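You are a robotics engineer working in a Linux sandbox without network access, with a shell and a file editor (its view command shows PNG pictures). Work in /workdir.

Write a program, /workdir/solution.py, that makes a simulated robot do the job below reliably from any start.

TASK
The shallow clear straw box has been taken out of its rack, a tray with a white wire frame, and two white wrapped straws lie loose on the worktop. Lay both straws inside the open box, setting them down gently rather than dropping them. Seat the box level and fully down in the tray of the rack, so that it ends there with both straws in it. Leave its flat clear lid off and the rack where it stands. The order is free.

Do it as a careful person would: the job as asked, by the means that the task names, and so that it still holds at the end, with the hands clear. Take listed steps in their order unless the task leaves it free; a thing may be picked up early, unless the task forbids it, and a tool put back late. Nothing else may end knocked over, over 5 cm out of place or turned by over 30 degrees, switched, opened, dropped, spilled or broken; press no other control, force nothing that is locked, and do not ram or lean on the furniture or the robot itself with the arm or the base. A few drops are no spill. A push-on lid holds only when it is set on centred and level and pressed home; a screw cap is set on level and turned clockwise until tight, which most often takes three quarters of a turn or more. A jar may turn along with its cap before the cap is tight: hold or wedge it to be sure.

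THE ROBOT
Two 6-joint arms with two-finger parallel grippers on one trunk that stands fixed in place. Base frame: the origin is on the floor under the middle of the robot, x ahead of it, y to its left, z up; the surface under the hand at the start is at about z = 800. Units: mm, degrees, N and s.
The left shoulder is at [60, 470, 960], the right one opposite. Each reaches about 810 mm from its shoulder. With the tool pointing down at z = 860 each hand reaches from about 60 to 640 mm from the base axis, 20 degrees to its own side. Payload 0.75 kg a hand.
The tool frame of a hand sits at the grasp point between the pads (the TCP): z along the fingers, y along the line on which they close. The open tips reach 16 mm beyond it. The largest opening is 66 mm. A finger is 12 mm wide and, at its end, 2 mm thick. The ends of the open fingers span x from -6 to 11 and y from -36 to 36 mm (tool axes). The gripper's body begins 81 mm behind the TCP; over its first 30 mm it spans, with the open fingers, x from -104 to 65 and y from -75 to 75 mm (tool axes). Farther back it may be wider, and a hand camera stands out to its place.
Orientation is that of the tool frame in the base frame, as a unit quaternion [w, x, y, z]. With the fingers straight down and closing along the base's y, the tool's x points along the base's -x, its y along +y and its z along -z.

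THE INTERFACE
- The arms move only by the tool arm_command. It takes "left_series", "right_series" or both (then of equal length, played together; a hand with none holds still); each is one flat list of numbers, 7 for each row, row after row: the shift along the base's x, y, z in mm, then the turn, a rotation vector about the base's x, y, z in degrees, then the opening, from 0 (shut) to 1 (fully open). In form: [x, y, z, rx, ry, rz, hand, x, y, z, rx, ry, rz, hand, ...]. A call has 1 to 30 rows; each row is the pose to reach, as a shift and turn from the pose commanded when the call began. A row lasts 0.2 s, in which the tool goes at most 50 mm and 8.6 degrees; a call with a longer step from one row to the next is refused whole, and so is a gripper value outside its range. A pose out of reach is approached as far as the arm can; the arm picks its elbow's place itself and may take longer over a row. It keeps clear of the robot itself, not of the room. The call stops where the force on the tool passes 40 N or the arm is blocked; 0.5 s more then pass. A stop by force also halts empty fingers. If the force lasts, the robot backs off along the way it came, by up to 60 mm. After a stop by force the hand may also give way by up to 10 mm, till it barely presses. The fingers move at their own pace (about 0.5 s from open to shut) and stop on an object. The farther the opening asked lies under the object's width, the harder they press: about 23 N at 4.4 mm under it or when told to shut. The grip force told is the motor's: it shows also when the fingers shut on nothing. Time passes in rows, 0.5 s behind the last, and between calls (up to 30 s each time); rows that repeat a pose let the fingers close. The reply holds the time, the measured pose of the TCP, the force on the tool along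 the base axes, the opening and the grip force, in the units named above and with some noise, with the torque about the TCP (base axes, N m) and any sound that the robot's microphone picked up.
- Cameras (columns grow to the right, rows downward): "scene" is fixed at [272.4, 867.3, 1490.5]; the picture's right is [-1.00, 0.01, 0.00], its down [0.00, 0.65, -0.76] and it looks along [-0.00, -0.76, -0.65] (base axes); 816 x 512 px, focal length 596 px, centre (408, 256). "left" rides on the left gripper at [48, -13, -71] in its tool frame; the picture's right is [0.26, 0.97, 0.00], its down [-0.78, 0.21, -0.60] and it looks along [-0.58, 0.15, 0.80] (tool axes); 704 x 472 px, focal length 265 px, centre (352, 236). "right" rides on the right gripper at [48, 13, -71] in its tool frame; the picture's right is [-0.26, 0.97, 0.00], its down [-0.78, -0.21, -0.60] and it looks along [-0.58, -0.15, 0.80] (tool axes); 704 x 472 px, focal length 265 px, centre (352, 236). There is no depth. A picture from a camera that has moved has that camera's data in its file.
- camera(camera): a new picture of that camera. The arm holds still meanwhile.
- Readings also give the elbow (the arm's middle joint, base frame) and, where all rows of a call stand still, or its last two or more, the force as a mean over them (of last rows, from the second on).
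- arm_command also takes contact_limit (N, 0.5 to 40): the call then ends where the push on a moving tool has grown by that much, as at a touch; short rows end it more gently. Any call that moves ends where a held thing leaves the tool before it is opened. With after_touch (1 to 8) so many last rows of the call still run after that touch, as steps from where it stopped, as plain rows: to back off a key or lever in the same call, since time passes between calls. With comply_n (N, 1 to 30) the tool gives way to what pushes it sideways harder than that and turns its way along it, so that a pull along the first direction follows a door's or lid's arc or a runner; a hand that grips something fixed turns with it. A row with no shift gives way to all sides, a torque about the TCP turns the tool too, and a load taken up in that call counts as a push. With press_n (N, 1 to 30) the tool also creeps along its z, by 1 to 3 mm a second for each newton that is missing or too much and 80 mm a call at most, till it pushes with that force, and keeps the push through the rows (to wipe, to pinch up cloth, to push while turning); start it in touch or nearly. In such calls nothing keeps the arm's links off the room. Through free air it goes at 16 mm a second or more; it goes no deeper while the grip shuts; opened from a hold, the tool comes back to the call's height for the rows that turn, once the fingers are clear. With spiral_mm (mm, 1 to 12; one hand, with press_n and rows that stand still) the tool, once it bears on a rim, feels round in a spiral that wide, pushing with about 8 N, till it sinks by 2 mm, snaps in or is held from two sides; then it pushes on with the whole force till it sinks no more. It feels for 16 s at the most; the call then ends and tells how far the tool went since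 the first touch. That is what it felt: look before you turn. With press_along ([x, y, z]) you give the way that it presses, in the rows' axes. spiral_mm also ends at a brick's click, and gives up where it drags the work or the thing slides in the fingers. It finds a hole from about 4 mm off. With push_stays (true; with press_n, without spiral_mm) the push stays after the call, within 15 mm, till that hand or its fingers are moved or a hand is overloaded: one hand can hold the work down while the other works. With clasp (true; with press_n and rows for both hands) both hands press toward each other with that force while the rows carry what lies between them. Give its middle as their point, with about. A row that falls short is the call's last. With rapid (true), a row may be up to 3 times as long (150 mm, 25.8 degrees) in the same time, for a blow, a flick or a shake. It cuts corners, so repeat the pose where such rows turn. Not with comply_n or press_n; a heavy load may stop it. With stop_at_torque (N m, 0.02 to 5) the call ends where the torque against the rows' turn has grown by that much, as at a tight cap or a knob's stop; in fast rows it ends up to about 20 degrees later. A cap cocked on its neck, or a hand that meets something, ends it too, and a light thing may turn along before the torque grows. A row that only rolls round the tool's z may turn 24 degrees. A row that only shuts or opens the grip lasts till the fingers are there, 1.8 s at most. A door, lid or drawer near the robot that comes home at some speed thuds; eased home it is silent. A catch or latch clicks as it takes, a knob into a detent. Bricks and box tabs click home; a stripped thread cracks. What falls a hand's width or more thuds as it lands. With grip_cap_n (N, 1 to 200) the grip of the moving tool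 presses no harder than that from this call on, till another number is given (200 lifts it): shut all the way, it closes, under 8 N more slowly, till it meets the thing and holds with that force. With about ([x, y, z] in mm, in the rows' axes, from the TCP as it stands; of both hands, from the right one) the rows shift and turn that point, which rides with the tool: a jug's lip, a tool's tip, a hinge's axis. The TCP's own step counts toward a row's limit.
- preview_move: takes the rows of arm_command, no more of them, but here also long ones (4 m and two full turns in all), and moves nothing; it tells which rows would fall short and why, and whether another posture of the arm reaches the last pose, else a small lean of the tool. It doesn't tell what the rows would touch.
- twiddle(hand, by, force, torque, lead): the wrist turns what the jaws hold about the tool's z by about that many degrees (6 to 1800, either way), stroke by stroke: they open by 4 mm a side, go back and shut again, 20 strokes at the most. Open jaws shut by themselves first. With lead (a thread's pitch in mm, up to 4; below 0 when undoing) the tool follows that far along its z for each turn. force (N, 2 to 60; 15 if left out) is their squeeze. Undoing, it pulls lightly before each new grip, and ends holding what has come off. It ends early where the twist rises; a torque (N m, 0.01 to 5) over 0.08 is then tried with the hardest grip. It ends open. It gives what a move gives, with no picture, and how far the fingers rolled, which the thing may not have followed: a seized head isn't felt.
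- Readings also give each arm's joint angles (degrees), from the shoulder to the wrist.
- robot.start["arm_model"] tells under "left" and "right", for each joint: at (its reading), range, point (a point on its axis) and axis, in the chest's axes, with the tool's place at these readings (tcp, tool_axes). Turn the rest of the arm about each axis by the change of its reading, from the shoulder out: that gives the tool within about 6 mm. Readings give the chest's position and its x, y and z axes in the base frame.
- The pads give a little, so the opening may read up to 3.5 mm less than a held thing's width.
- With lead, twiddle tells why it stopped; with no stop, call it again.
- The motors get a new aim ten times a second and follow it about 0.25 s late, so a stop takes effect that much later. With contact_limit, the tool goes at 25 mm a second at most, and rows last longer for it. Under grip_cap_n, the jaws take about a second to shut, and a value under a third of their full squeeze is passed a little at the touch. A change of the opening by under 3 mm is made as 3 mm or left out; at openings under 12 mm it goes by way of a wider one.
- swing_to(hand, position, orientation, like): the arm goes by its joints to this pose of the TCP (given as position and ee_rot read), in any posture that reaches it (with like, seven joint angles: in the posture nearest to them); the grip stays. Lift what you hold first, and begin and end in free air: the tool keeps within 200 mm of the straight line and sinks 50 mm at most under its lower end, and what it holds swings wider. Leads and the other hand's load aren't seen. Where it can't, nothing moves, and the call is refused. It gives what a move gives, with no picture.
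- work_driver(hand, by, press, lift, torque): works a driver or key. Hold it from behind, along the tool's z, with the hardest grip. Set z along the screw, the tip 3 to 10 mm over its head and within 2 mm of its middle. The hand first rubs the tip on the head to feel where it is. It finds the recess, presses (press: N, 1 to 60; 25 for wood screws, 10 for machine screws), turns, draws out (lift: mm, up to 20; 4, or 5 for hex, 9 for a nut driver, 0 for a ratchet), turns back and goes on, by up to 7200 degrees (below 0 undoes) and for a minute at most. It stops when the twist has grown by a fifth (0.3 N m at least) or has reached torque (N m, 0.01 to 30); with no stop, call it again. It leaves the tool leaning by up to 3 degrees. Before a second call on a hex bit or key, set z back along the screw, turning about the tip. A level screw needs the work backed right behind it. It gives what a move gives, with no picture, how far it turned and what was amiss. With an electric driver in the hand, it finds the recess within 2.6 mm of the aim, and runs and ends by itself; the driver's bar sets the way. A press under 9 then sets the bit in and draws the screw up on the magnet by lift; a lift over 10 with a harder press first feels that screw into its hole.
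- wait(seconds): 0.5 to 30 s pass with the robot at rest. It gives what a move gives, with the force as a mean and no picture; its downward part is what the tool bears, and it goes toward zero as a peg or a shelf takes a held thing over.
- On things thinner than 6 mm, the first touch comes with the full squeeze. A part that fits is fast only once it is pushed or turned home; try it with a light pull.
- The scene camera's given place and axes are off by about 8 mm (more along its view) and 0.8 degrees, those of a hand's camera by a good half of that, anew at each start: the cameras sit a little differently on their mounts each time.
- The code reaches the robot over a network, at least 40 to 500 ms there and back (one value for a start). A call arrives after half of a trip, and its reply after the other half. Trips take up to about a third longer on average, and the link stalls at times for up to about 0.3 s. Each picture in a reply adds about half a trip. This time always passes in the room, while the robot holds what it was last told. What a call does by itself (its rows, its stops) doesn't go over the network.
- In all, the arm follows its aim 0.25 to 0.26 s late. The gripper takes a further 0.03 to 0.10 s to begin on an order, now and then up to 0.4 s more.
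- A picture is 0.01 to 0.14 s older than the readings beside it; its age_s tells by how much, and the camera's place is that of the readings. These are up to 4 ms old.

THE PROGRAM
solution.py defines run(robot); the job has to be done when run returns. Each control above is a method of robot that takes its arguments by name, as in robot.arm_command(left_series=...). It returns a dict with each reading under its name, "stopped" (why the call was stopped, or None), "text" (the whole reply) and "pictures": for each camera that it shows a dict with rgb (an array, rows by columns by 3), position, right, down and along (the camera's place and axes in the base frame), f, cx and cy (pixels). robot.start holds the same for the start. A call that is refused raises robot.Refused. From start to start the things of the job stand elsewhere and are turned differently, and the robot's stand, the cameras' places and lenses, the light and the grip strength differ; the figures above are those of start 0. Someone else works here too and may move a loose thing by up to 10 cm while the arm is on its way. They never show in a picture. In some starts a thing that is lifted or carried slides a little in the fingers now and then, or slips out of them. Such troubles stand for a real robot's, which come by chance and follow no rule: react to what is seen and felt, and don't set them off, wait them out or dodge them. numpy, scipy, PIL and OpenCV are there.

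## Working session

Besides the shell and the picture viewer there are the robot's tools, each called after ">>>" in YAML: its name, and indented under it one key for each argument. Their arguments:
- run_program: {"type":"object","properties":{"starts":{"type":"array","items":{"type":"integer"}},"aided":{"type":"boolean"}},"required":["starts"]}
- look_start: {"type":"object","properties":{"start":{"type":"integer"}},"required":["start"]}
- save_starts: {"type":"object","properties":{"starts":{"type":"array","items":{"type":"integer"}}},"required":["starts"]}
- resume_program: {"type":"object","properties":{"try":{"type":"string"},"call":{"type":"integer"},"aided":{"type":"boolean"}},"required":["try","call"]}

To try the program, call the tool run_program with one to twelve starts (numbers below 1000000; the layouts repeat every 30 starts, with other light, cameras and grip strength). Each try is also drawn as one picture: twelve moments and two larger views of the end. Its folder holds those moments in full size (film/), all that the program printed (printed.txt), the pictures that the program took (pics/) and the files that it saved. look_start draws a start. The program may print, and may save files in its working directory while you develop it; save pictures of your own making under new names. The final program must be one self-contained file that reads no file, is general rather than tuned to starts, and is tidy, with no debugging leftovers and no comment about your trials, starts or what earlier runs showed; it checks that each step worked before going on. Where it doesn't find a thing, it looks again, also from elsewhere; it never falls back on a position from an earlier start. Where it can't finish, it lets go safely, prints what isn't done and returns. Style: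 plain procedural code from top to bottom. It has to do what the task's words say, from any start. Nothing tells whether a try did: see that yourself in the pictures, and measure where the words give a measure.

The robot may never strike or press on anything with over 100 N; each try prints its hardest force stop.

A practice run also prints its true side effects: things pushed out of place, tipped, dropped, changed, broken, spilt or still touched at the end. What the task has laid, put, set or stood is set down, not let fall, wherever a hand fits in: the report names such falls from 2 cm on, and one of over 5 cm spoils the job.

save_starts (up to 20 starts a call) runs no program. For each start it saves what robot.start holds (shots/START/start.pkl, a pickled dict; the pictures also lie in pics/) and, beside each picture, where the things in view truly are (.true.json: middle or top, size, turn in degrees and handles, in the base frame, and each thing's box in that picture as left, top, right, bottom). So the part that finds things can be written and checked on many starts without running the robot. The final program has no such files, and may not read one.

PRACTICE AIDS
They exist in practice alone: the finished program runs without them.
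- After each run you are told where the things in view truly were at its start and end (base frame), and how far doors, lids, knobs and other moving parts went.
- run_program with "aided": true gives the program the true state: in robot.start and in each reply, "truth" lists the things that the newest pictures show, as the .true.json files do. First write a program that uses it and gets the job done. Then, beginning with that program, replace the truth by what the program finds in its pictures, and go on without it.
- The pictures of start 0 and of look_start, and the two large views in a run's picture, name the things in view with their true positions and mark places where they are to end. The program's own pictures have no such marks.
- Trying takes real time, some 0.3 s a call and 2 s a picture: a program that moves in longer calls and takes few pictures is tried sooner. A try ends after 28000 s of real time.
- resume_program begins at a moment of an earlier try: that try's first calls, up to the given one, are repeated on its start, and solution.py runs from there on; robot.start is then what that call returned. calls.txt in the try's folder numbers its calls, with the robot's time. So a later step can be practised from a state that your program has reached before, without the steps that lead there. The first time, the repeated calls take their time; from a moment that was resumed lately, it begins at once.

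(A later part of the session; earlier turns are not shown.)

```bash
cd /workdir && ls && wc -l src/*.py dev/*.py dev/*.sh && cat dev/build.sh && cat src/a_head.py
```

```text
__pycache__
dev
pics
runs
shots
solution.py
src
src_v1
src_v2
src_v3
start0
   240 src/a_head.py
   361 src/b_vision.py
   216 src/c_plan.py
   154 src/d_move.py
   225 src/e_job.py
    20 dev/cal1.py
    29 dev/cal2.py
    32 dev/cal3.py
  1196 dev/clean.py
    29 dev/err1.py
    28 dev/err2.py
    45 dev/err3.py
    21 dev/ex1.py
    37 dev/ex2.py
    24 dev/ex3.py
    24 dev/ex4.py
    13 dev/ex5.py
    36 dev/explore_lib.py
    19 dev/fg.py
    13 dev/fing0.py
    30 dev/fing1.py
    32 dev/fing2.py
    12 dev/fv.py
    17 dev/fv2.py
    12 dev/fv3.py
    11 dev/gl.py
    31 dev/gr1.py
    28 dev/hand0.py
    86 dev/hooks.py
    13 dev/hv.py
    17 dev/kin.py
    39 dev/lk.py
    18 dev/m1.py
    11 dev/rp.py
    44 dev/sg.py
    39 dev/sg2.py
    25 dev/sheet.py
    20 dev/st1.py
    12 dev/st2.py
     8 dev/sub.py
    30 dev/tp1.py
    11 dev/tp2.py
    13 dev/tp3.py
    23 dev/tv1.py
    24 dev/tv2.py
   150 dev/vis0.py
   122 dev/vis1.py
     5 dev/build.sh
  3645 total
#!/bin/bash
cd /workdir
cat src/a_head.py src/b_vision.py src/c_plan.py src/d_move.py src/e_job.py > dev/clean.py
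if [ "$1" = dev ]; then cat dev/clean.py dev/hooks.py > solution.py; else cp dev/clean.py solution.py; fi
python -m py_compile solution.py && wc -l solution.py
"""Lay two straws in the clear box and seat the box in the tray of its rack.

One Kalman filter holds the errors of the cameras and the arms together with the poses of the things.
Edge models of the things, fitted to the pictures, keep it up to date, and each move is planned from it.
Units are mm, degrees and N. A pose is (x, y, z, yaw, pitch, roll). A hand's frame is the tool frame
turned over, so that its z points up when the fingers point down; a thing's frame lies under its middle.
"""
from types import SimpleNamespace

import cv2
import numpy as np
from numpy.linalg import inv, norm
from scipy import ndimage
from scipy.spatial.transform import Rotation

HANDS = ("left", "right")
STRAWS = ("first straw", "second straw")
THINGS = ("rack", "box") + STRAWS

TABLE = 800.0
WORKTOP = np.array([[225.0, -400.0], [570.0, 500.0]])   # the free strip between the front edge and the sink
TRAY_FLOOR, BOX_FLOOR = 4.0, 4.0
OPEN = 66.0
TIP = 15.7                                              # reach of the fingertips beyond the TCP

SHOULDER = {"left": np.array([60.0, 470.0, 960.0]), "right": np.array([60.0, -470.0, 960.0])}
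UPPER_ARM, FOREARM, HAND = 305.9, 300.0, 199.7

# The rack's wires: two posts, the top bar and five pegs, which point to the open side (x).
WIRES = ([((-69, y, 4), (-69, y, 200)) for y in (-15, 85)] + [((-69, -65, 201), (-69, 137, 201))]
         + [((-69, y, 201), (0, y, 202)) for y in (-65, -15, 36, 85, 137)])

# Half width, half length and height of the outline by which a thing is sought.
OUTLINE = {"rack": (77.5, 100.5, 18.0), "box": (58.6, 87.7, 39.1), "straw": (5.6, 78.8, 4.2)}

# Where each part of the filter's state lies. An arm has six joint offsets and a shift of its base;
# its wobble is what these don't explain at the present posture.
PARTS = [("scene", 6)] + [(name, 6) for name in THINGS]
PARTS += [(f"{hand} {part}", size) for hand in HANDS
          for part, size in (("joints", 6), ("base", 3), ("wobble", 6), ("mount", 6))]
ENDS = np.cumsum([size for _, size in PARTS])
AT = {name: slice(end - size, end) for (name, size), end in zip(PARTS, ENDS)}
AT.update({hand: slice(AT[f"{hand} joints"].start, AT[f"{hand} wobble"].stop) for hand in HANDS})
WOBBLE = np.array([1.0, 1.0, 1.0, 0.15, 0.2, 0.2])


class Setback(Exception):
    """A step did not work out."""


# ---------------------------------------------------------------- geometry

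def frame(pose):
    """The 4 x 4 transforms of poses."""
    pose = np.asarray(pose, float)
    angles = np.radians(np.moveaxis(pose[..., 3:], -1, 0))
    (ca, cb, cc), (sa, sb, sc) = np.cos(angles), np.sin(angles)
    T = np.zeros(pose.shape[:-1] + (4, 4))
    T[..., 0, 0], T[..., 0, 1], T[..., 0, 2] = ca * cb, ca * sb * sc - sa * cc, ca * sb * cc + sa * sc
    T[..., 1, 0], T[..., 1, 1], T[..., 1, 2] = sa * cb, sa * sb * sc + ca * cc, sa * sb * cc - ca * sc
    T[..., 2, 0], T[..., 2, 1], T[..., 2, 2] = -sb, cb * sc, cb * cc
    T[..., :3, 3], T[..., 3, 3] = pose[..., :3], 1
    return T


def pose_of(T):
    """The poses of transforms."""
    angles = [np.arctan2(T[..., 1, 0], T[..., 0, 0]), -np.arcsin(np.clip(T[..., 2, 0], -1, 1)),
              np.arctan2(T[..., 2, 1], T[..., 2, 2])]
    return np.concatenate([T[..., :3, 3], np.degrees(np.stack(angles, -1))], -1)


def poses(*columns):
    """Poses from six columns, each a number or an array."""
    return np.stack(np.broadcast_arrays(*columns), -1).astype(float)


def carry(T, points):
    """Points (n x 3) carried by transforms."""
    return points @ np.swapaxes(T[..., :3, :3], -1, -2) + T[..., None, :3, 3]


def wrap(angle, period=360):
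    return (angle + period / 2) % period - period / 2


def corners(low, high):
    return np.array([[x, y, z] for x in (low[0], high[0]) for y in (low[1], high[1]) for z in (low[2], high[2])], float)


def kind(name):
    return name.split()[-1]


FLIP = frame([0, 0, 0, 0, 180, 0])


def links(hand, q):
    """The frames of upper arm, forearm and hand at the joint angles q."""
    q = np.moveaxis(q, -1, 0)
    upper = frame(poses(*SHOULDER[hand], q[0], q[1], 0))
    fore = upper @ frame(poses(0, 0, UPPER_ARM, 0, q[2], 0))
    return upper, fore, fore @ frame(poses(0, 0, FOREARM, q[3], q[4], 0)) @ frame(poses(0, 0, HAND, q[5], 180, 0))


def joints(hand, T):
    """The joint angles, elbow up, that bring a hand to T. The arm is straight where T is out of reach."""
    x, y, z = np.moveaxis(T[..., :3, 3] + HAND * T[..., :3, 2] - SHOULDER[hand], -1, 0)
    span = np.sqrt(x * x + y * y + z * z)
    rise = np.arccos(np.clip((UPPER_ARM**2 + span**2 - FOREARM**2) / (2 * UPPER_ARM * span), -1, 1))
    bend = np.arccos(np.clip((span**2 - UPPER_ARM**2 - FOREARM**2) / (2 * UPPER_ARM * FOREARM), -1, 1))
    waist, lift, elbow = np.degrees([np.arctan2(y, x), np.arctan2(np.hypot(x, y), z) - rise, bend])
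    M = np.swapaxes(frame(poses(0, 0, 0, waist, lift + elbow, 0)), -1, -2) @ T @ FLIP
    wrist = np.degrees([np.arctan2(M[..., 1, 2], M[..., 0, 2]), np.arccos(np.clip(M[..., 2, 2], -1, 1)),
                        np.arctan2(M[..., 2, 1], -M[..., 2, 0])])
    return poses(waist, lift, elbow, *wrist)


def arm_shapes(opening):
    """An arm as rounded boxes: the link (upper arm, forearm, hand), two corners and a radius. The fingertips come last."""
    half = opening / 2
    return [(0, (0, 0, 0), (0, 0, UPPER_ARM), 35), (1, (0, 0, 0), (0, 0, FOREARM), 30),
            (2, (0, 0, 130), (0, 0, 195), 37), (2, (-23, -66, 90), (23, 66, 98), 10),
            (2, (20, -15, 100), (100, 15, 135), 10), (2, (-56, -18, 70), (-30, 18, 85), 10),
            (2, (-16, half + 8, 32), (18, half + 24, 80), 6), (2, (-16, -half - 24, 32), (18, -half - 8, 80), 6),
            (2, (-12, half, -TIP), (8, half + 7, 25), 0), (2, (-12, -half - 7, -TIP), (8, -half, 25), 0)]


# ---------------------------------------------------------------- the belief

def read_frame(reply, hand):
    """A hand's frame as the motors read it."""
    w, x, y, z = reply[f"{hand}_ee_rot"]
    T = np.eye(4)
    T[:3, :3], T[:3, 3] = Rotation.from_quat([x, y, z, w]).as_matrix(), reply[f"{hand}_position"]
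    return T @ FLIP


def given_frame(picture):
    """A camera's frame as its picture gives it."""
    T = np.eye(4)
    T[:3, :3] = Rotation.from_matrix(np.stack([picture[k] for k in ("right", "down", "along")], 1)).as_matrix()
    T[:3, 3] = picture["position"]
    return T


def hand_frame(x, hand, q):
    """Where a hand truly is under the state x, when its joints read q."""
    T = links(hand, q + x[..., AT[f"{hand} joints"]])[2] @ frame(x[..., AT[f"{hand} wobble"]])
    T[..., :3, 3] += x[..., AT[f"{hand} base"]]
    return T


def joints_for(s, hand, pose):
    """What the joints have to read for a hand to be truly at these poses."""
    T = frame(pose) @ inv(frame(s.x[AT[f"{hand} wobble"]]))
    T[..., :3, 3] -= s.x[AT[f"{hand} base"]]
    return joints(hand, T) - s.x[AT[f"{hand} joints"]]


def place(s, name, x=None):
    """The frame of a hand or a thing. The state of a held thing is its pose in the hand."""
    x = s.x if x is None else x
    if name in HANDS:
        return hand_frame(x, name, s.q[name])
    T = frame(x[..., AT[name]])
    return place(s, s.held[name], x) @ T if name in s.held else T


def camera_frame(s, camera, x):
    if camera == "scene":
        return s.mount[camera] @ frame(x[..., AT["scene"]])
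    return place(s, camera, x) @ s.mount[camera] @ frame(x[..., AT[f"{camera} mount"]])


def slopes(function, x):
    """The Jacobian of a function of the state."""
    return (function(x + 1e-3 * np.eye(len(x))) - function(x)).T / 1e-3


def observe(s, misfit, sigma):
    """Take in the knowledge that a function of the state is zero, within sigma."""
    H = slopes(misfit, s.x)
    gain = s.P @ H.T @ inv(H @ s.P @ H.T + np.diag(np.square(sigma)))
    s.x, s.P = s.x - gain @ misfit(s.x), s.P - gain @ H @ s.P


def reset(x, P, part, value, sigma):
    """A copy of a state and its covariance with one part begun anew."""
    x, P = x.copy(), P.copy()
    x[AT[part]] = value
    P[AT[part]], P[:, AT[part]] = 0, 0
    P[AT[part], AT[part]] = np.diag(np.square(sigma))
    return x, P


def doubt(s, part, sigma):
    s.P[AT[part], AT[part]] += np.diag(np.square(sigma))


def hold(s, name, holder):
    """From now on the thing rides with this hand or with the box; with None it lies by itself."""
    def relative(x):
        return (inv(place(s, holder, x)) if holder else np.eye(4)) @ place(s, name, x)

    pose = pose_of(relative(s.x))
    change = np.eye(len(s.x))
    change[AT[name]] = slopes(lambda x: wrap(pose_of(relative(x)) - pose), s.x)
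    s.x[AT[name]], s.P = pose, change @ s.P @ change.T + 1e-6 * np.eye(len(s.x))
    s.held.pop(name, None)
    if holder:
        s.held[name] = holder


def within(s, name, outer):
    """A thing's pose in the frame of another."""
    return pose_of(inv(place(s, outer)) @ place(s, name))


def first_belief(robot):
    """All that is known before any picture is looked at."""
    start = robot.start
    s = SimpleNamespace(robot=robot, reply=start, x=np.zeros(ENDS[-1]), P=np.eye(ENDS[-1]), held={}, known=set(),
                        handled=set(), origin=None, stopovers=0, q={}, command={}, trim={}, opening={}, random=np.random.default_rng(0),
                        mount={"scene": given_frame(start["pictures"]["scene"])})
    doubt(s, "scene", [7, 7, 10, 0, 0, 0])
    s.P[3:6, 3:6] *= 0.5**2
    for hand in HANDS:
        T = read_frame(start, hand)
        s.q[hand] = s.command[hand] = joints(hand, T)
        s.trim[hand], s.opening[hand] = np.zeros((2, 6)), OPEN
        s.mount[hand] = inv(T) @ given_frame(start["pictures"][hand])
        for part, sigma in (("joints", [1.5, 0.7, 0.7, 4, 2, 4]), ("base", [6, 6, 3]), ("wobble", WOBBLE),
                            ("mount", [3, 3, 6, 0.3, 0.3, 0.3])):
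            s.x, s.P = reset(s.x, s.P, f"{hand} {part}", 0, sigma)
        observe(s, lambda x: place(s, hand, x)[..., :3, 3] - T[:3, 3], [4, 4, 2])
    s.first_P = s.P.copy()
    return s
```

```bash
cd /workdir && cat src/b_vision.py
```

```text
# ---------------------------------------------------------------- edge models

def line(a, b, pieces, ridge=False, bulge=0.0, other=0.5, slop=0.4, chance=0.8, foot=(0, 0, 0)):
    """A straight edge as rows of: start, end, the step down to the foot that forms the outline on the
    camera's side, whether it is a thin bright ridge or a step, how far the outline bulges beyond the line,
    the weight of the unusual contrast, the slop in mm and the chance that a piece shows."""
    p = np.linspace(a, b, pieces + 1)
    return [np.r_[p[i], p[i + 1], foot, ridge, bulge, other, slop, chance] for i in range(pieces)]


def ring(hx, hy, radius, z, pieces, foot=(0, 0), **look):
    """A level rectangle with round corners; pieces counts long sides, short sides and corners."""
    rows = []
    for k in range(4):
        R = frame([0, 0, 0, 90 * k, 0, 0])[:3, :3]
        u, v = (hy, hx) if k % 2 else (hx, hy)
        rows += line(R @ [u, radius - v, z], R @ [u, v - radius, z], pieces[k % 2], foot=R @ [foot[0], 0, foot[1]], **look)
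        rows += line(R @ [u - 0.09 * radius, v - 0.515 * radius, z], R @ [u - 0.515 * radius, v - 0.09 * radius, z],
                     pieces[2], foot=R @ [0.7 * foot[0], 0.7 * foot[0], foot[1]], **look)
    return rows


def rod(a, b, pieces, radius):
    look = dict(bulge=radius, other=0.7, slop=0.3, chance=0.65)
    return line(a, b, pieces, **look) + line(b, a, pieces, **look)


def edge_models():
    box = ring(58.6, 87.7, 11.2, 39.1, (6, 4, 1), ridge=True, other=0.4, slop=0.35, chance=0.7)
    box += ring(60, 89, 12.2, 39.5, (4, 3, 0), foot=(-0.4, -35.7), other=0.6, slop=1.0, chance=0.5)
    rack = ring(77, 100, 23.2, 18.7, (6, 4, 1), foot=(-5.4, -15.7), bulge=1.2, other=0.6)
    rack += rod((-69, -15, 30), (-69, -15, 190), 3, 3) + rod((-69, 85, 30), (-69, 85, 190), 3, 3)
    rack += rod((-69, -48, 200.6), (-69, 118, 200.6), 4, 3.7)
    for y, radius in ((-64.3, 3.7), (-15, 3.2), (36, 3.2), (85, 3.2), (137, 3.7)):
        rack += rod((-50, y, 200), (-13, y, 202.7), 1, radius)
    straw, fingers = [], []
    for side in (1, -1):
        look = dict(bulge=2.1, other=0.4, chance=0.9)
        straw += line((3.5 * side, -73.7 * side, 4.2), (3.5 * side, 73.7 * side, 4.2), 4, slop=0.6, **look)
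        straw += line((4 * side, 76.7 * side, 4.2), (-4 * side, 76.7 * side, 4.2), 1, **look)
        for x, y in ((3.5, 57.5), (-3.5, 69.5)):        # a dark band lies near one of the ends
            straw += line((x * side, y * side, 6), (-x * side, y * side, 6), 1, other=0.1, slop=0.6, chance=0.4)
        for a, b, pieces in (((-14.5, 47.46, 14), (-8.27, 35.97, -15), 5), ((-6.5, 33, -15.65), (0.9, 33, -15.65), 2),
                             ((1.9, 33.2, -15), (19.17, 37.75, 35), 6)):
            ends = np.array([a, b]) * [1, side, 1]
            fingers += line(*ends[::side], pieces, other=0.15, slop=0.08)
    return {"box": np.array(box), "rack": np.array(rack), "straw": np.array(straw),
            "left": np.array(fingers), "right": np.array(fingers)}


EDGES = edge_models()
CONVINCING = {"rack": 90, "box": 60, "straw": 22, "fingers": 45}    # log odds that a fit needs to stand alone
RIDGE, BULGE, OTHER, SLOP, CHANCE = range(9, 14)


def outline(T, edges, use_foot=None):
    """The ends of a model's edges in a camera's frame, and which of them lie at the foot."""
    top = edges[:, :6].reshape(-1, 2, 3)
    top, foot = carry(T, top), carry(T, top + edges[:, None, 6:9])
    if use_foot is None:
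        use_foot = np.sum(np.cross(top[:, 0], top[:, 1]) * foot[:, 0], 1) > 1e-3
    ends = np.where(use_foot[:, None, None], foot, top)
    outward = np.cross(ends[:, 0], ends[:, 1])
    return ends + (outward * (edges[:, BULGE] / norm(outward, axis=1))[:, None])[:, None], use_foot


# ---------------------------------------------------------------- fitting a model to a picture

def pixels(view, points):
    return view.centre + view.f * points[..., :2] / np.maximum(points[..., 2:], 3)


def make_view(s, camera, picture):
    """A grey picture in which the robot is blanked out; taken marks the edges that are accounted for."""
    grey = picture["rgb"].astype(np.float32) @ np.float32([0.33, 0.42, 0.25])
    view = SimpleNamespace(camera=camera, f=picture["f"], centre=np.array([picture["cx"], picture["cy"]]) - 0.5,
                           whole=grey, taken=np.zeros_like(grey))
    view.grain = 5 * np.percentile(np.abs(np.diff(cv2.GaussianBlur(grey, (0, 0), 0.9), axis=0)), 35)
    to_camera = inv(camera_frame(s, camera, s.x))
    hidden = np.zeros(grey.shape, np.uint8)
    for hand in HANDS:
        opening = s.reply[f"{hand}_opening"]
        frames = links(hand, joints(hand, place(s, hand)))
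        if hand == camera:
            finger = ([(-8.3, 3, -TIP), (2, 0, -TIP), (-8.3, 0, -TIP), (26, 6, 55), (-20, 24, 40), (26, 60, 55)],
                      [(-24, 6, 35), (-25, 40, 35), (20, 6, 55), (-20, 6, 58), (-25, 52, 58), (-15, 8, 18), (-15, 20, 18)])
            bodies = [(2, (np.array(part) + [0, opening / 2, 0]) * [1, side, 1]) for part in finger for side in (1, -1)]
        else:
            bodies = [(link, corners(np.subtract(low, radius), np.add(high, radius)))
                      for link, low, high, radius in arm_shapes(opening)]
        for link, points in bodies:
            points = carry(to_camera @ frames[link], points)
            if points[:, 2].max() > 3:
                cv2.fillConvexPoly(hidden, cv2.convexHull(pixels(view, points).astype(np.int32)), 1)
    view.grey = np.where(cv2.dilate(hidden, np.ones((5, 5), np.uint8)), np.float32("nan"), grey)
    return view


def edge_peaks(view, grey, ends, normal, edges, scale, reach):
    """For each piece of edge: the offsets of likely edges across it, how much each stands out among its
    neighbours, and whether the piece itself is in plain view."""
    step, most, window = 0.5, 10, max(reach, 20)
    offsets = np.arange(-window - 10, window + 10.1, step)
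    along = np.linspace(ends[:, 0], ends[:, 1], 25, axis=1)[:, 1::2]
    grid = (along[:, :, None] + normal[:, None, None] * offsets[:, None]).astype(np.float32).reshape(-1, len(offsets), 2)
    profiles, taken = (cv2.remap(image, grid, None, cv2.INTER_LINEAR, borderValue=np.nan).reshape(len(ends), 12, -1).mean(1)
                       for image in (grey, view.taken))
    rises = ndimage.gaussian_filter1d(profiles, 0.9 / step, order=1, axis=1, truncate=3) * 2.3 / step
    noise = view.grain / np.sqrt(np.clip(norm(ends[:, 1] - ends[:, 0], axis=1) / 3, 1, 12)) + 0.25
    found, gain, seen = np.zeros((len(ends), most)), np.zeros((len(ends), most)), np.zeros(len(ends), bool)
    for i, (rise, edge) in enumerate(zip(rises, edges)):
        if edge[RIDGE]:
            half = np.clip(scale[i], 1.1, 6)
            up, down = np.interp(offsets - half, offsets, rise), -np.interp(offsets + half, offsets, rise)
            strength = np.maximum(up + down, -edge[OTHER] * (up + down)) / 2 - 0.15 * np.abs(up - down)
        else:
            strength = np.maximum(rise, -edge[OTHER] * rise)
        plain = np.isfinite(strength) & (np.abs(offsets) <= window) & (taken[i] < 0.7)
        seen[i] = plain[np.abs(offsets) <= 1].all()
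        r = np.where(plain, strength / noise[i], np.inf)
        k = 1 + np.flatnonzero((r[1:-1] > r[:-2]) & (r[1:-1] >= r[2:]) & plain[1:-1] & (r[1:-1] > 1))
        rivals = np.sum(np.minimum(r[k] / r[k, None], 1)**3, 1) - 1
        rarity = 1 / (0.2 / r[k]**2 + 0.004 + rivals / max(plain.sum() * step, 20))
        best = np.argsort(-rarity * (np.abs(offsets[k]) <= reach))[:most]
        k = k[best]
        found[i, :len(k)] = offsets[k] + step / 2 * (r[k - 1] - r[k + 1]) / (r[k - 1] - 2 * r[k] + r[k + 1])
        gain[i, :len(k)] = rarity[best] * edge[CHANCE] / (1 - edge[CHANCE])
    return found, gain, seen


def pair_up(J, found, gain, mean, cov, sigma, beam):
    """Beam search for the likeliest choice of one peak, or none, for each piece of edge."""
    mean, cov, score, picks = mean[None], cov[None], np.zeros(1), np.full((1, len(J)), -1)
    for i in np.argsort(-np.log1p(gain.max(1)) * np.random.default_rng(beam).uniform(0.3, 1, len(J))):
        lever = cov @ J[i]
        variance = lever @ J[i] + sigma[i]**2
        miss = found[i] - (mean @ J[i])[:, None]
        like = gain[i] * np.exp(-0.5 * miss**2 / variance[:, None]) / np.sqrt(2 * np.pi * variance)[:, None]
        like = np.c_[like, np.ones(len(like))]
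        settled = (variance < 2 * sigma[i]**2 + 0.5)[:, None]
        like = np.where(settled, (like == like.max(1, keepdims=True)) * like.sum(1, keepdims=True), like)
        total = (score[:, None] + np.log(like + 1e-300)).ravel()
        kept = np.argsort(-total)[:beam]
        kept = kept[total[kept] > total[kept[0]] - 25]
        parent, peak = np.divmod(kept, like.shape[1])
        peak[peak == found.shape[1]] = -1
        pull = lever[parent] * ((peak >= 0) / variance[parent])[:, None]
        mean, cov = mean[parent] + pull * miss[parent, peak, None], cov[parent] - pull[:, :, None] * lever[parent, None]
        score, picks = total[kept], picks[parent]
        picks[:, i] = peak
    return mean[0], picks[0]


def fit(s, view, name, x, P, near=False):
    """Fit a thing's edges, or the open fingers', to a view; near says that the guess is right to a few pixels.
    Gives the log odds of the fit, the share of the model in plain view and, if the fit is clear,
    the camera that saw it and the state that follows from it."""
    def sight(states):
        return inv(camera_frame(s, view.camera, states)) @ place(s, name, states)

    edges, unit = EDGES[kind(name)], np.eye(6)
    grey = 60 * np.log(view.whole + 30) if name in HANDS else view.grey
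    root, back = np.linalg.cholesky(P), inv(sight(x))
    basis = root @ np.linalg.svd(slopes(lambda y: pose_of(back @ sight(y)), x) @ root, full_matrices=False)[2].T
    z, info = np.zeros(6), 0 * unit
    for turn in range(4):
        sights = sight(x + np.vstack([z, z + 1e-3 * unit]) @ basis.T)
        ends, use_foot = outline(sights[0], edges)
        uv = pixels(view, ends)
        length = norm(uv[:, 1] - uv[:, 0], axis=1)
        use = (ends[..., 2].min(1) > 15) & (length > 2.5) & np.all(np.abs(uv.mean(1) - view.centre) < view.centre + 10, 1)
        if use.sum() < 4:
            return SimpleNamespace(score=0.0, share=0.0, by=set(), x=x, P=P)
        uv, middle = uv[use], uv[use].mean(1)
        normal = (uv[:, 1] - uv[:, 0])[:, ::-1] * [1, -1] / length[use, None]
        J = np.stack([np.sum((pixels(view, outline(T, edges, use_foot)[0][use]).mean(1) - middle) * normal, 1) / 1e-3
                      for T in sights[1:]], 1)
        cov = inv(unit + (near * J.T @ J / (1.5 * len(J)) if turn == 0 else info / (400 if turn == 1 else 40)))
        spread = np.sqrt(np.sum(J @ cov * J, 1))
        scale = np.hypot(view.f, np.sum((middle - view.centre) * normal, 1)) / ends[use, :, 2].mean(1)
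        found, gain, seen = edge_peaks(view, grey, uv, normal, edges[use], scale, int(np.clip(3 * spread.max(), 6, 60)))
        sigma = np.sqrt(0.25**2 + (edges[use, SLOP] * scale * (1 + use_foot[use]))**2 + (0.09 * spread)**2)
        step, picks = pair_up(J, found, gain, -cov @ z, cov, sigma, 600 if turn == 0 else 100)
        offset = found[np.arange(len(J)), picks]
        for _ in range(4):
            weight = (picks >= 0) / (sigma**2 + (offset - J @ step)**2 / 4)
            info = J.T @ (J * weight[:, None])
            step = np.linalg.solve(unit + info, J.T @ (weight * offset) - z)
        z = z + step
    like = np.sum(gain * np.exp(-0.5 * ((found - (J @ step)[:, None]) / sigma[:, None])**2), 1) / (2.5 * sigma)
    score = np.sum(seen * np.log((1 - edges[use, CHANCE]) * (1 + like))) - z @ z / 2 - np.linalg.slogdet(unit + info)[1] / 2
    if score < 8:
        return SimpleNamespace(score=score, share=seen.sum() / len(edges), by=set(), x=x, P=P)
    return SimpleNamespace(score=score, share=seen.sum() / len(edges), by={view.camera}, x=x + basis @ z,
                           P=P - basis @ (unit - inv(unit + info / 3)) @ basis.T)


# ---------------------------------------------------------------- seeking a thing

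def sweep(s, view, name, area):
    """The most promising poses of a thing that lies on the worktop, within an area."""
    hx, hy, height = OUTLINE[kind(name)]
    cell = 1.87
    nx, ny = round(hx / cell), round(hy / cell)
    middle = area.mean(0)
    to_camera = inv(camera_frame(s, view.camera, s.x))
    lens = np.array([[view.f, 0, view.centre[0]], [0, view.f, view.centre[1]], [0, 0, 1]])
    blur = np.clip(0.4 * cell * view.f / norm(to_camera @ [*middle, TABLE, 1]), 0.5, 2)
    images = cv2.merge([cv2.GaussianBlur(view.grey, (0, 0), blur), cv2.dilate(view.taken, np.ones((3, 3)))])
    found = []
    for yaw in np.arange(0, 180, 2.5):
        T = frame([*middle, TABLE + height, yaw, 0, 0])
        size = ((np.abs(T[:2, :2].T) @ (area[1] - middle) + [hx, hy]) / cell).astype(int) + 6
        cells = np.array([[cell, 0, -cell * size[0]], [0, cell, -cell * size[1]], [0, 0, 0], [0, 0, 1]])
        flat, taken = cv2.split(cv2.warpPerspective(images, lens @ (to_camera @ T @ cells)[:3], tuple(2 * size + 1),
                                                    flags=cv2.INTER_LINEAR | cv2.WARP_INVERSE_MAP, borderValue=(np.nan, 0)))
        total = 0
        for axis, half, length in ((1, nx, ny), (0, ny, nx)):
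            along = lambda n: (1, n) if axis else (n, 1)
            rise = np.gradient(flat, axis=axis)
            plain = cv2.blur((np.isfinite(rise) & (taken < 0.5)).astype(np.float32), along(5)) > 0.3
            rise = np.abs(cv2.blur(np.nan_to_num(rise), along(min(9, 2 * length - 1))))
            rise /= rise + 2 * cv2.blur(rise, (15, 15)) + 0.2 * view.grain + 0.2
            rise = cv2.dilate(np.where(plain, rise, np.float32(0.2)), np.ones(along(3)))
            side = np.log(cv2.blur(rise, along(2 * int(0.85 * length) + 1)) + 0.05) * np.sqrt(length)
            total = total + np.roll(side, half, axis) + np.roll(side, -half, axis)
        v, u = np.nonzero(total == cv2.dilate(total, np.ones((7, 7))))
        spots = (T @ cells @ [u, v, np.ones(len(u))])[:2].T
        within = np.all((spots > area[0]) & (spots < area[1]), 1)
        found.append(np.c_[total[v, u], spots, np.full(len(u), yaw)][within])
    found, best = np.vstack(found), []
    while len(found) and len(best) < 6:
        _, x, y, yaw = found[found[:, 0].argmax()]
        best.append([x, y, TABLE, yaw, 0, 0])
        found = found[(np.hypot(found[:, 1] - x, found[:, 2] - y) > 15) | (np.abs(wrap(found[:, 3] - yaw, 180)) > 10)]
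    return np.array(best).reshape(-1, 6)


def support(s, name, spot):
    """The height of what a thing lies on at a spot: the worktop, the tray's floor or the box's."""
    height = TABLE
    for under, floor in (("rack", TRAY_FLOOR), ("box", BOX_FLOOR)):
        if under in s.known and THINGS.index(under) < THINGS.index(name):
            if np.all(np.abs(inv(place(s, under)) @ [*spot[:2], TABLE, 1])[:2] < OUTLINE[under][:2]):
                height += floor
    return height


def fit_all(s, views, name, first):
    """Carry a fit on through further views, adding up the scores."""
    for view in views:
        more = fit(s, view, name, first.x, first.P)
        first = SimpleNamespace(score=first.score + more.score, share=max(first.share, more.share), by=first.by | more.by,
                                x=more.x, P=more.P)
    return first


def seek(s, views, name):
    """Fits of a thing at its most promising poses: around its last place if that is known, else anywhere.
    A thing that has been handled may also lean on a rim."""
    area = WORKTOP
    if name in s.known:
        area = np.clip(place(s, name)[:2, 3] + [[-130], [130]], *WORKTOP)
    to_holder = inv(place(s, s.held[name])) if name in s.held else np.eye(4)
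    lies = [(0, [30, 30, 0.5, 20, 0.4, 0.4])]
    if name in s.handled:
        lies.append((10, [30, 30, 8, 20, 5, 5]) if name == "box" else (20, [30, 30, 15, 20, 1, 10]))
    fits = []
    for view in views:
        tried = []
        for guess in sweep(s, view, name, area):
            for turn in (0, 180) if name == "rack" else (0,):
                for rise, sigma in lies:
                    pose = frame([*guess[:2], support(s, name, guess) + rise, guess[3] + turn, 0, 0])
                    tried.append(fit(s, view, name, *reset(s.x, s.P, name, pose_of(to_holder @ pose), sigma), near=True))
        others = [other for other in views if other is not view]
        fits += [fit_all(s, others, name, f) for f in sorted(tried, key=lambda f: -f.score)[:3] if f.by]
    return fits


def mark_taken(s, view, names):
    """Mark the edges of these things in a view, and the whole of a straw, as accounted for."""
    view.taken[:] = 0
    for name in names:
        ends = outline(inv(camera_frame(s, view.camera, s.x)) @ place(s, name), EDGES[kind(name)])[0]
        ends = np.round(pixels(view, ends[ends[..., 2].min(1) > 15])).astype(np.int32)
        cv2.polylines(view.taken, list(ends), False, 1, 3)
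        if name in STRAWS and len(ends):
            cv2.fillConvexPoly(view.taken, cv2.convexHull(ends.reshape(-1, 2)), 1)


def register(s, view, names):
    """Fit a hand's picture to things that the scene camera has just seen, beginning with each in turn.
    The belief about the arm is begun anew if that explains the picture much better."""
    def explain(first_x, first_P):
        best = 20, first_x, first_P
        for k in range(len(names)):
            total, x, P = 0, first_x, first_P
            for name in names[k:] + names[:k]:
                f = fit(s, view, name, x, P)
                if not f.by and total == 0:
                    break
                total, x, P = total + max(f.score, 0), f.x, f.P
            best = max(best, (total, x, P), key=lambda tried: tried[0])
        return best

    hand = view.camera
    names = [name for name in names if s.held.get(s.held.get(name), s.held.get(name)) not in HANDS]
    mark_taken(s, view, s.known - set(names))
    x, P = reset(s.x, s.P, hand, 0, np.zeros_like(s.x[AT[hand]]))
    P[AT[hand], AT[hand]] = s.first_P[AT[hand], AT[hand]]
    kept, anew = explain(s.x, s.P), explain(x, P)
    _, s.x, s.P = anew if anew[0] > 1.3 * kept[0] + 25 else kept


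def update(s, views, hunt):
    """Fit each thing to the views. The things in hunt are also sought afresh, as are those that are in view
    but don't fit. Gives the cameras that saw each thing."""
    seen = {}
    for name in THINGS:
        in_hand = s.held.get(name) in HANDS
        for view in views:
            mark_taken(s, view, () if in_hand and name in STRAWS else s.known - {name})
        fits, enough = [], CONVINCING[kind(name)]
        if name in s.known:
            doubt(s, name, [0.3, 0.3, 0, 0.15, 0, 0])
            fits.append(fit_all(s, views, name, SimpleNamespace(score=0.0, share=0.0, by=set(), x=s.x, P=s.P)))
        amiss = fits and fits[0].share > 0.6 and fits[0].score < enough
        if (name in hunt or amiss) and not in_hand:
            fits += [f for f in seek(s, views, name) if f.score > max([enough] + [8 + old.score for old in fits])]
        best = max(fits, key=lambda f: f.score, default=None)
        if best and best.score > enough / 2:
            s.x, s.P, seen[name] = best.x, best.P, best.by
            s.known.add(name)
    return seen


def fit_fingers(s, hand, picture):
    """Learn from the open fingers in a hand's picture how the camera sits on the hand."""
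    if s.reply[f"{hand}_opening"] > OPEN - 1:
        fingers = fit(s, make_view(s, hand, picture), hand, s.x, s.P)
        if fingers.score > CONVINCING["fingers"]:
            s.x, s.P = fingers.x, fingers.P


def look(s, hands, hunt=()):
    """Take pictures with the scene camera and those of these hands, and bring the belief up to date.
    Gives the cameras that saw each thing."""
    views = []
    for camera in ("scene", *hands):
        picture = s.robot.camera(camera=camera)["pictures"][camera]
        if camera in HANDS:
            s.q[camera] = joints(camera, given_frame(picture) @ inv(s.mount[camera]))
            fit_fingers(s, camera, picture)
        views.append(make_view(s, camera, picture))
    seen = update(s, views[:1], hunt)
    for view in views[1:]:
        register(s, view, list(seen))
    return update(s, views, hunt)
```

```bash
cd /workdir && cat src/c_plan.py
```

```text
# ---------------------------------------------------------------- room to move

def beads(a, b, spacing):
    return np.linspace(a, b, int(norm(np.subtract(b, a)) / spacing) + 2)


def rim_beads(hx, hy, z):
    ends = np.array([(hx, hy - 12, z), (hx - 12, hy, z), (12 - hx, hy, z), (-hx, hy - 12, z)])
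    ends = np.vstack([ends, ends * [-1, -1, 1]])
    return np.vstack([beads(a, b, 12)[:-1] for a, b in zip(ends, np.roll(ends, -1, 0))])


def obstacles(s, hand, load):
    """What a hand has to miss, as rows of: a ball's middle, its radius and the gap that counts as ample."""
    other = HANDS[1 - HANDS.index(hand)]
    frames = links(other, joints(other, place(s, other)))
    groups = [(carry(frames[link], np.unique(corners(low, high), axis=0) if link == 2 else beads(low, high, 50)), radius + 5, 35)
              for link, low, high, radius in arm_shapes(OPEN)]
    balls = {"rack": [(np.vstack([beads(a, b, 14) for a, b in WIRES]), 5, 22), (rim_beads(77, 100, 17), 2, 4)],
             "box": [(rim_beads(58.6, 87.7, 38), 2, 8)], "straw": [(beads((0, -75, 3), (0, 75, 3), 12), -20, 30)]}
    for name in sorted(s.known - {load}):
        if s.held.get(name, "nothing") not in (hand, load):
            groups += [(carry(place(s, name), points), radius, ample) for points, radius, ample in balls[kind(name)]]
    return np.vstack([np.c_[points, [(radius, ample)] * len(points)] for points, radius, ample in groups]).astype(np.float32)


def room(s, hand, way, opening, load=None, grip=None):
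    """How freely a hand stands at each pose, from 1 (ample room) through 0 (touching, or at a joint's limit)
    to less. A load is no obstacle to it; given the load's frame in the hand, grip, it needs room as well."""
    T = frame(way)
    q = joints_for(s, hand, way)
    wrist = T[:, :3, 3] + HAND * T[:, :3, 2] - SHOULDER[hand] - s.x[AT[f"{hand} base"]]
    free = np.min([np.ones(len(q)), (600 - norm(wrist, axis=1)) / 20, (norm(wrist[:, :2], axis=1) - 90) / 40,
                   (78 - q[:, 1]) / 5, (155 - q[:, 2]) / 10, (110 - np.abs(q[:, 3])) / 20, (q[:, 4] - 15) / 15,
                   (122 - q[:, 4]) / 6, (170 - np.abs(q[:, 5])) / 10], 0)
    k = np.flatnonzero(free > -1)
    frames = list(links(hand, joints(hand, T[k])))
    shapes = arm_shapes(opening)
    if grip is not None:
        frames.append((T @ grip)[k])
        shapes.append((3, (-50, -79, 10), (50, 79, 30), 10) if load == "box" else (3, (-3, -76, 3), (3, 76, 3), 3))
    balls = obstacles(s, hand, load)
    local = [np.moveaxis(carry(inv(F).astype(np.float32), balls[:, :3]), -1, 0).copy() for F in frames]
    for link, low, high, radius in shapes:
        out = [np.abs(p - np.float32((a + b) / 2)) - np.float32((b - a) / 2) for p, a, b in zip(local[link], low, high)]
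        gap = np.sqrt(sum(np.maximum(d, 0)**2 for d in out)) + np.minimum(np.maximum(np.maximum(*out[:2]), out[2]), 0)
        ample = np.maximum(balls[:, 4], 13 if link == 3 else 0)
        free[k] = np.minimum(free[k], np.min((gap - (radius + balls[:, 3])) / ample, 1))
        if link >= 2:
            x, y, z = np.moveaxis(carry(frames[link], corners(low, high)), -1, 0)
            clear = [np.maximum(x - 170, z - 826),                  # the robot's own platform
                     np.maximum(610 - x, z - 1060),                 # the sink and what stands beside it
                     np.max([490 - x, y + 340, z - 920], 0)]
            if link == 2 and radius:
                clear.append(z - TABLE + 5)
            if "rack" not in s.known:
                clear.append(z - 1000)
            free[k] = np.minimum(free[k], (np.min(clear, (0, 2)) - radius) / 18)
    return free


def unwound(hand, pose):
    """Poses with the yaw counted as the wrist has to turn."""
    q, pose = joints(hand, frame(pose)), np.array(pose, float)
    pose[..., 3] += 360 * np.round((q[..., 0] - q[..., 5] - pose[..., 3]) / 360)
    return pose


def hand_pose(s, hand):
    return unwound(hand, pose_of(place(s, hand)))


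def distance(a, b):
    return norm((np.asarray(a) - b) * [1, 1, 1, 1.5, 2, 2], axis=-1)


def route(s, hand, start, goal, opening, load=None, grip=None):
    """A way through three via points that keeps clear, the least room along it and its cost.
    A load stays level, low and over the worktop."""
    start, goal = unwound(hand, [start, goal])
    best = np.linspace(start, goal, 5)
    if load:
        best[2:4, 2] = best[:, 2].max()
    steps = np.linspace(0, 1, 13)[1:, None]
    spread = np.array([70, 70, 15, 25, 0, 0] if load else [70, 70, 70, 25, 8, 0])
    for scale, count in ((0, 1), (1.4, 200), (1, 120), (0.7, 80), (0.5, 60), (0.3, 60), (0.2, 60), (0.1, 60)):
        ways = np.repeat(best[None], count, 0)
        nudge = s.random.normal(size=(count - 1, 3, 6)) * 0.7 + s.random.normal(size=(count - 1, 1, 6))
        ways[1:, 1:4] += scale * spread * nudge * s.random.random((count - 1, 1, 1))
        ways[:, :, 2] = np.maximum(ways[:, :, 2], min(start[2], goal[2]))
        points = (ways[:, :-1, None] + steps * np.diff(ways, axis=1)[:, :, None]).reshape(-1, 6)
        free = room(s, hand, points, opening, load, grip).reshape(count, -1)
        toll = 1 + 30 * (1 - free)**2 + 100 * (free < 0.2)
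        if load:
            middle = (frame(points) @ grip)[:, :3, 3].reshape(count, -1, 3)
            toll += (middle[..., 2] - TABLE) / 25 + np.maximum(260 - middle[..., 0], 0) / 10
        costs = np.sum(toll * np.repeat(distance(ways[:, 1:], ways[:, :-1]), len(steps), 1), 1) / len(steps)
        k = costs.argmin()
        best, least = ways[k], free[k].min()
        if scale == 0 and (least > 0.95 and not load or distance(start, goal) < 40):
            break
    return best[1:], least, costs[k]


def viewpoint(s, hand, target, range_, near):
    """A free pose, not far from near, in which the hand's camera has an open view of a point."""
    count = 1500
    way = poses(0, 0, 0, s.random.uniform(-180, 180, count), s.random.uniform(-45, 10, count), 0)
    way[::3, 3:] = near[3:]
    ranges = range_ * s.random.uniform(1, 1.7, count)
    eye = s.mount[hand][:3, 3]
    aims = eye + ranges[:, None] * poses(0, 0, 0, 0.33, s.random.uniform(-0.25, 0.25, count), -0.93)[:, 3:]
    way[:, :3] = target - (frame(way)[:, :3, :3] @ aims[..., None])[..., 0]
    way = unwound(hand, way)
    rays = carry(frame(way), eye[None])[:, 0] - target
    rays /= norm(rays, axis=1)[:, None]
    arm = obstacles(s, hand, None)
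    arm = arm[(arm[:, 4] > 30) & (arm[:, 2] > target[2] + 70), :3] - target
    miss = np.sqrt(np.maximum(np.sum(arm**2, 1) - np.maximum(rays @ arm.T, 0)**2, 0)).min(1)
    cost = (10 * (1 - room(s, hand, way, OPEN)) + np.maximum(80 - miss, 0) / 25 + 2 * ranges / range_
            + 3 * (1 - rays[:, 2]) + distance(way, near) / 250)
    return way[cost.argmin()]


# ---------------------------------------------------------------- where to take hold and where to set down

# The openings for taking and for letting go, the lift that clears the rim of the thing's container,
# the height of the hand's last look over its grip, and the range of a close look.
HANDLING = {"straw": SimpleNamespace(gape=30, release=19, lift=46, hover=45, range=210),
            "box": SimpleNamespace(gape=28, release=16, lift=34, hover=38, range=270)}


def holds(name):
    """The ways to take hold of a thing: its frames in the hand, and how awkward each is."""
    tilts = (0, -15, 15, -30, 30)
    if name == "box":
        pads = [[58.7, y, 29, yaw, tilt, 0, abs(y) / 40] for y in (0, -25, 25, -50, 50) for yaw in (90, -90) for tilt in tilts]
        pads += [[x, 87.7, 29, yaw, tilt, 0, 0.6 + abs(x) / 40] for x in (0, -25, 25) for yaw in (0, 180) for tilt in tilts]
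        pads = np.vstack([pads, np.array(pads) * [-1, -1, 1, 1, 1, 1, 1] + [0, 0, 0, 180, 0, 0, 0]])
        to_hand = frame([3, 0, 6, 0, 0, 0])
    else:
        pads = np.array([[0, y, abs(tilt) / 12, yaw, tilt, 0, abs(y) / 25] for y in (0, -15, 15, -30, 30)
                         for yaw in (90, -90) for tilt in tilts])
        to_hand = frame([3, 0, TIP, 0, 0, 0])
    return inv(frame(pads[:, :6]) @ to_hand), pads[:, 6] + np.abs(pads[:, 4]) / 50


def goals(s, name):
    """The frames at which a thing may be set down, and how awkward each is."""
    if name == "box":
        return place(s, "rack") @ frame([[3, 0, TRAY_FLOOR, turn, 0, 0] for turn in (0, 180)]), np.zeros(2)
    spots = np.array([[x, 0, BOX_FLOOR, skew + turn, 0, 0] for x in (0, -8, 8, -14, 14) for skew in (-20, 20) for turn in (0, 180)])
    frames, costs = place(s, "box") @ frame(spots), (14 - np.abs(spots[:, 0])) / 10
    spine = beads((0, -76, 0), (0, 76, 0), 4)
    for other in set(STRAWS) - {name}:
        gaps = norm(carry(frames, spine)[:, :, None] - carry(place(s, other), spine), axis=-1).min((1, 2))
        costs += np.maximum(24 - gaps, 0) / 4
    return frames, costs


def strain(s, hand, name, frames, grips):
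    """The cost of having a thing at each of these frames (rows) in each of these grips (columns), there and
    lifted, and the hand's poses for that."""
    how = HANDLING[kind(name)]
    way = unwound(hand, pose_of(frames[:, None] @ inv(grips)))
    free = np.min([room(s, hand, way.reshape(-1, 6) + [0, 0, rise, 0, 0, 0], how.release, name)
                   for rise in (0, how.lift)], 0).reshape(way.shape[:2])
    return np.where(free > 0.2, 6 * (1 - free), np.inf), way


def plans(s, name, hands, frames, costs):
    """The ways to bring a thing to one of these frames, best first: cost, hand, grip and the frame's index."""
    grips, awkward = holds(name)
    found = []
    for hand in hands:
        cost, way = strain(s, hand, name, np.concatenate([place(s, name)[None], frames]), grips)
        total = cost[0] + cost[1:] + awkward + costs[:, None] + distance(way[1:], way[0]) / 300
        total += distance(way[0], hand_pose(s, hand)) / 600
        found += [(total[k, g], hand, grips[g], k) for k, g in zip(*np.nonzero(np.isfinite(total)))]
    return sorted(found, key=lambda plan: plan[0])


def lifted(s, hand, name, T, grip):
    """The hand's pose when it holds a thing at carrying height over the frame T."""
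    lift = HANDLING[kind(name)].lift if name == "box" or support(s, name, T[:2, 3]) > TABLE else 20
    return unwound(hand, pose_of(T @ inv(grip))) + [0, 0, lift, 0, 0, 0]


def choose(s, name, hands, frames, costs):
    """The best plan whose way is clear as well, or None."""
    checked = []
    for cost, hand, grip, k in plans(s, name, hands, frames, costs)[:6]:
        if checked and min(plan[0] for plan in checked) < cost + 1:
            break
        ends = [lifted(s, hand, name, T, grip) for T in (place(s, name), frames[k])]
        _, least, toll = route(s, hand, *ends, 0, name, grip)
        if least > 0.15:
            checked.append((cost + toll / 1000, hand, grip, k))
    return min(checked, key=lambda plan: plan[0], default=None)


def stopovers(s):
    """Free spots on the worktop from which the box goes easily into the rack, and the cost of that."""
    spots = s.random.uniform([290, -250, TABLE, -90, 0, 0], [460, 300, TABLE, 90, 0, 0], (150, 6))
    rim = carry(inv(place(s, "rack")) @ frame(spots), rim_beads(60, 89, 0))
    frames = frame(spots[np.max(np.abs(rim[..., :2]) - [77, 100], 2).min(1) > 25])
    grips, awkward = holds("box")
    costs = np.full(len(frames), np.inf)
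    for hand in HANDS:
        seating = strain(s, hand, "box", goals(s, "box")[0], grips)[0].min(0) + awkward
        good = np.argsort(seating)[:20]
        costs = np.minimum(costs, np.min(strain(s, hand, "box", frames, grips[good])[0] + seating[good], 1))
    good = np.argsort(costs)[:30]
    return frames[good], costs[good]
```

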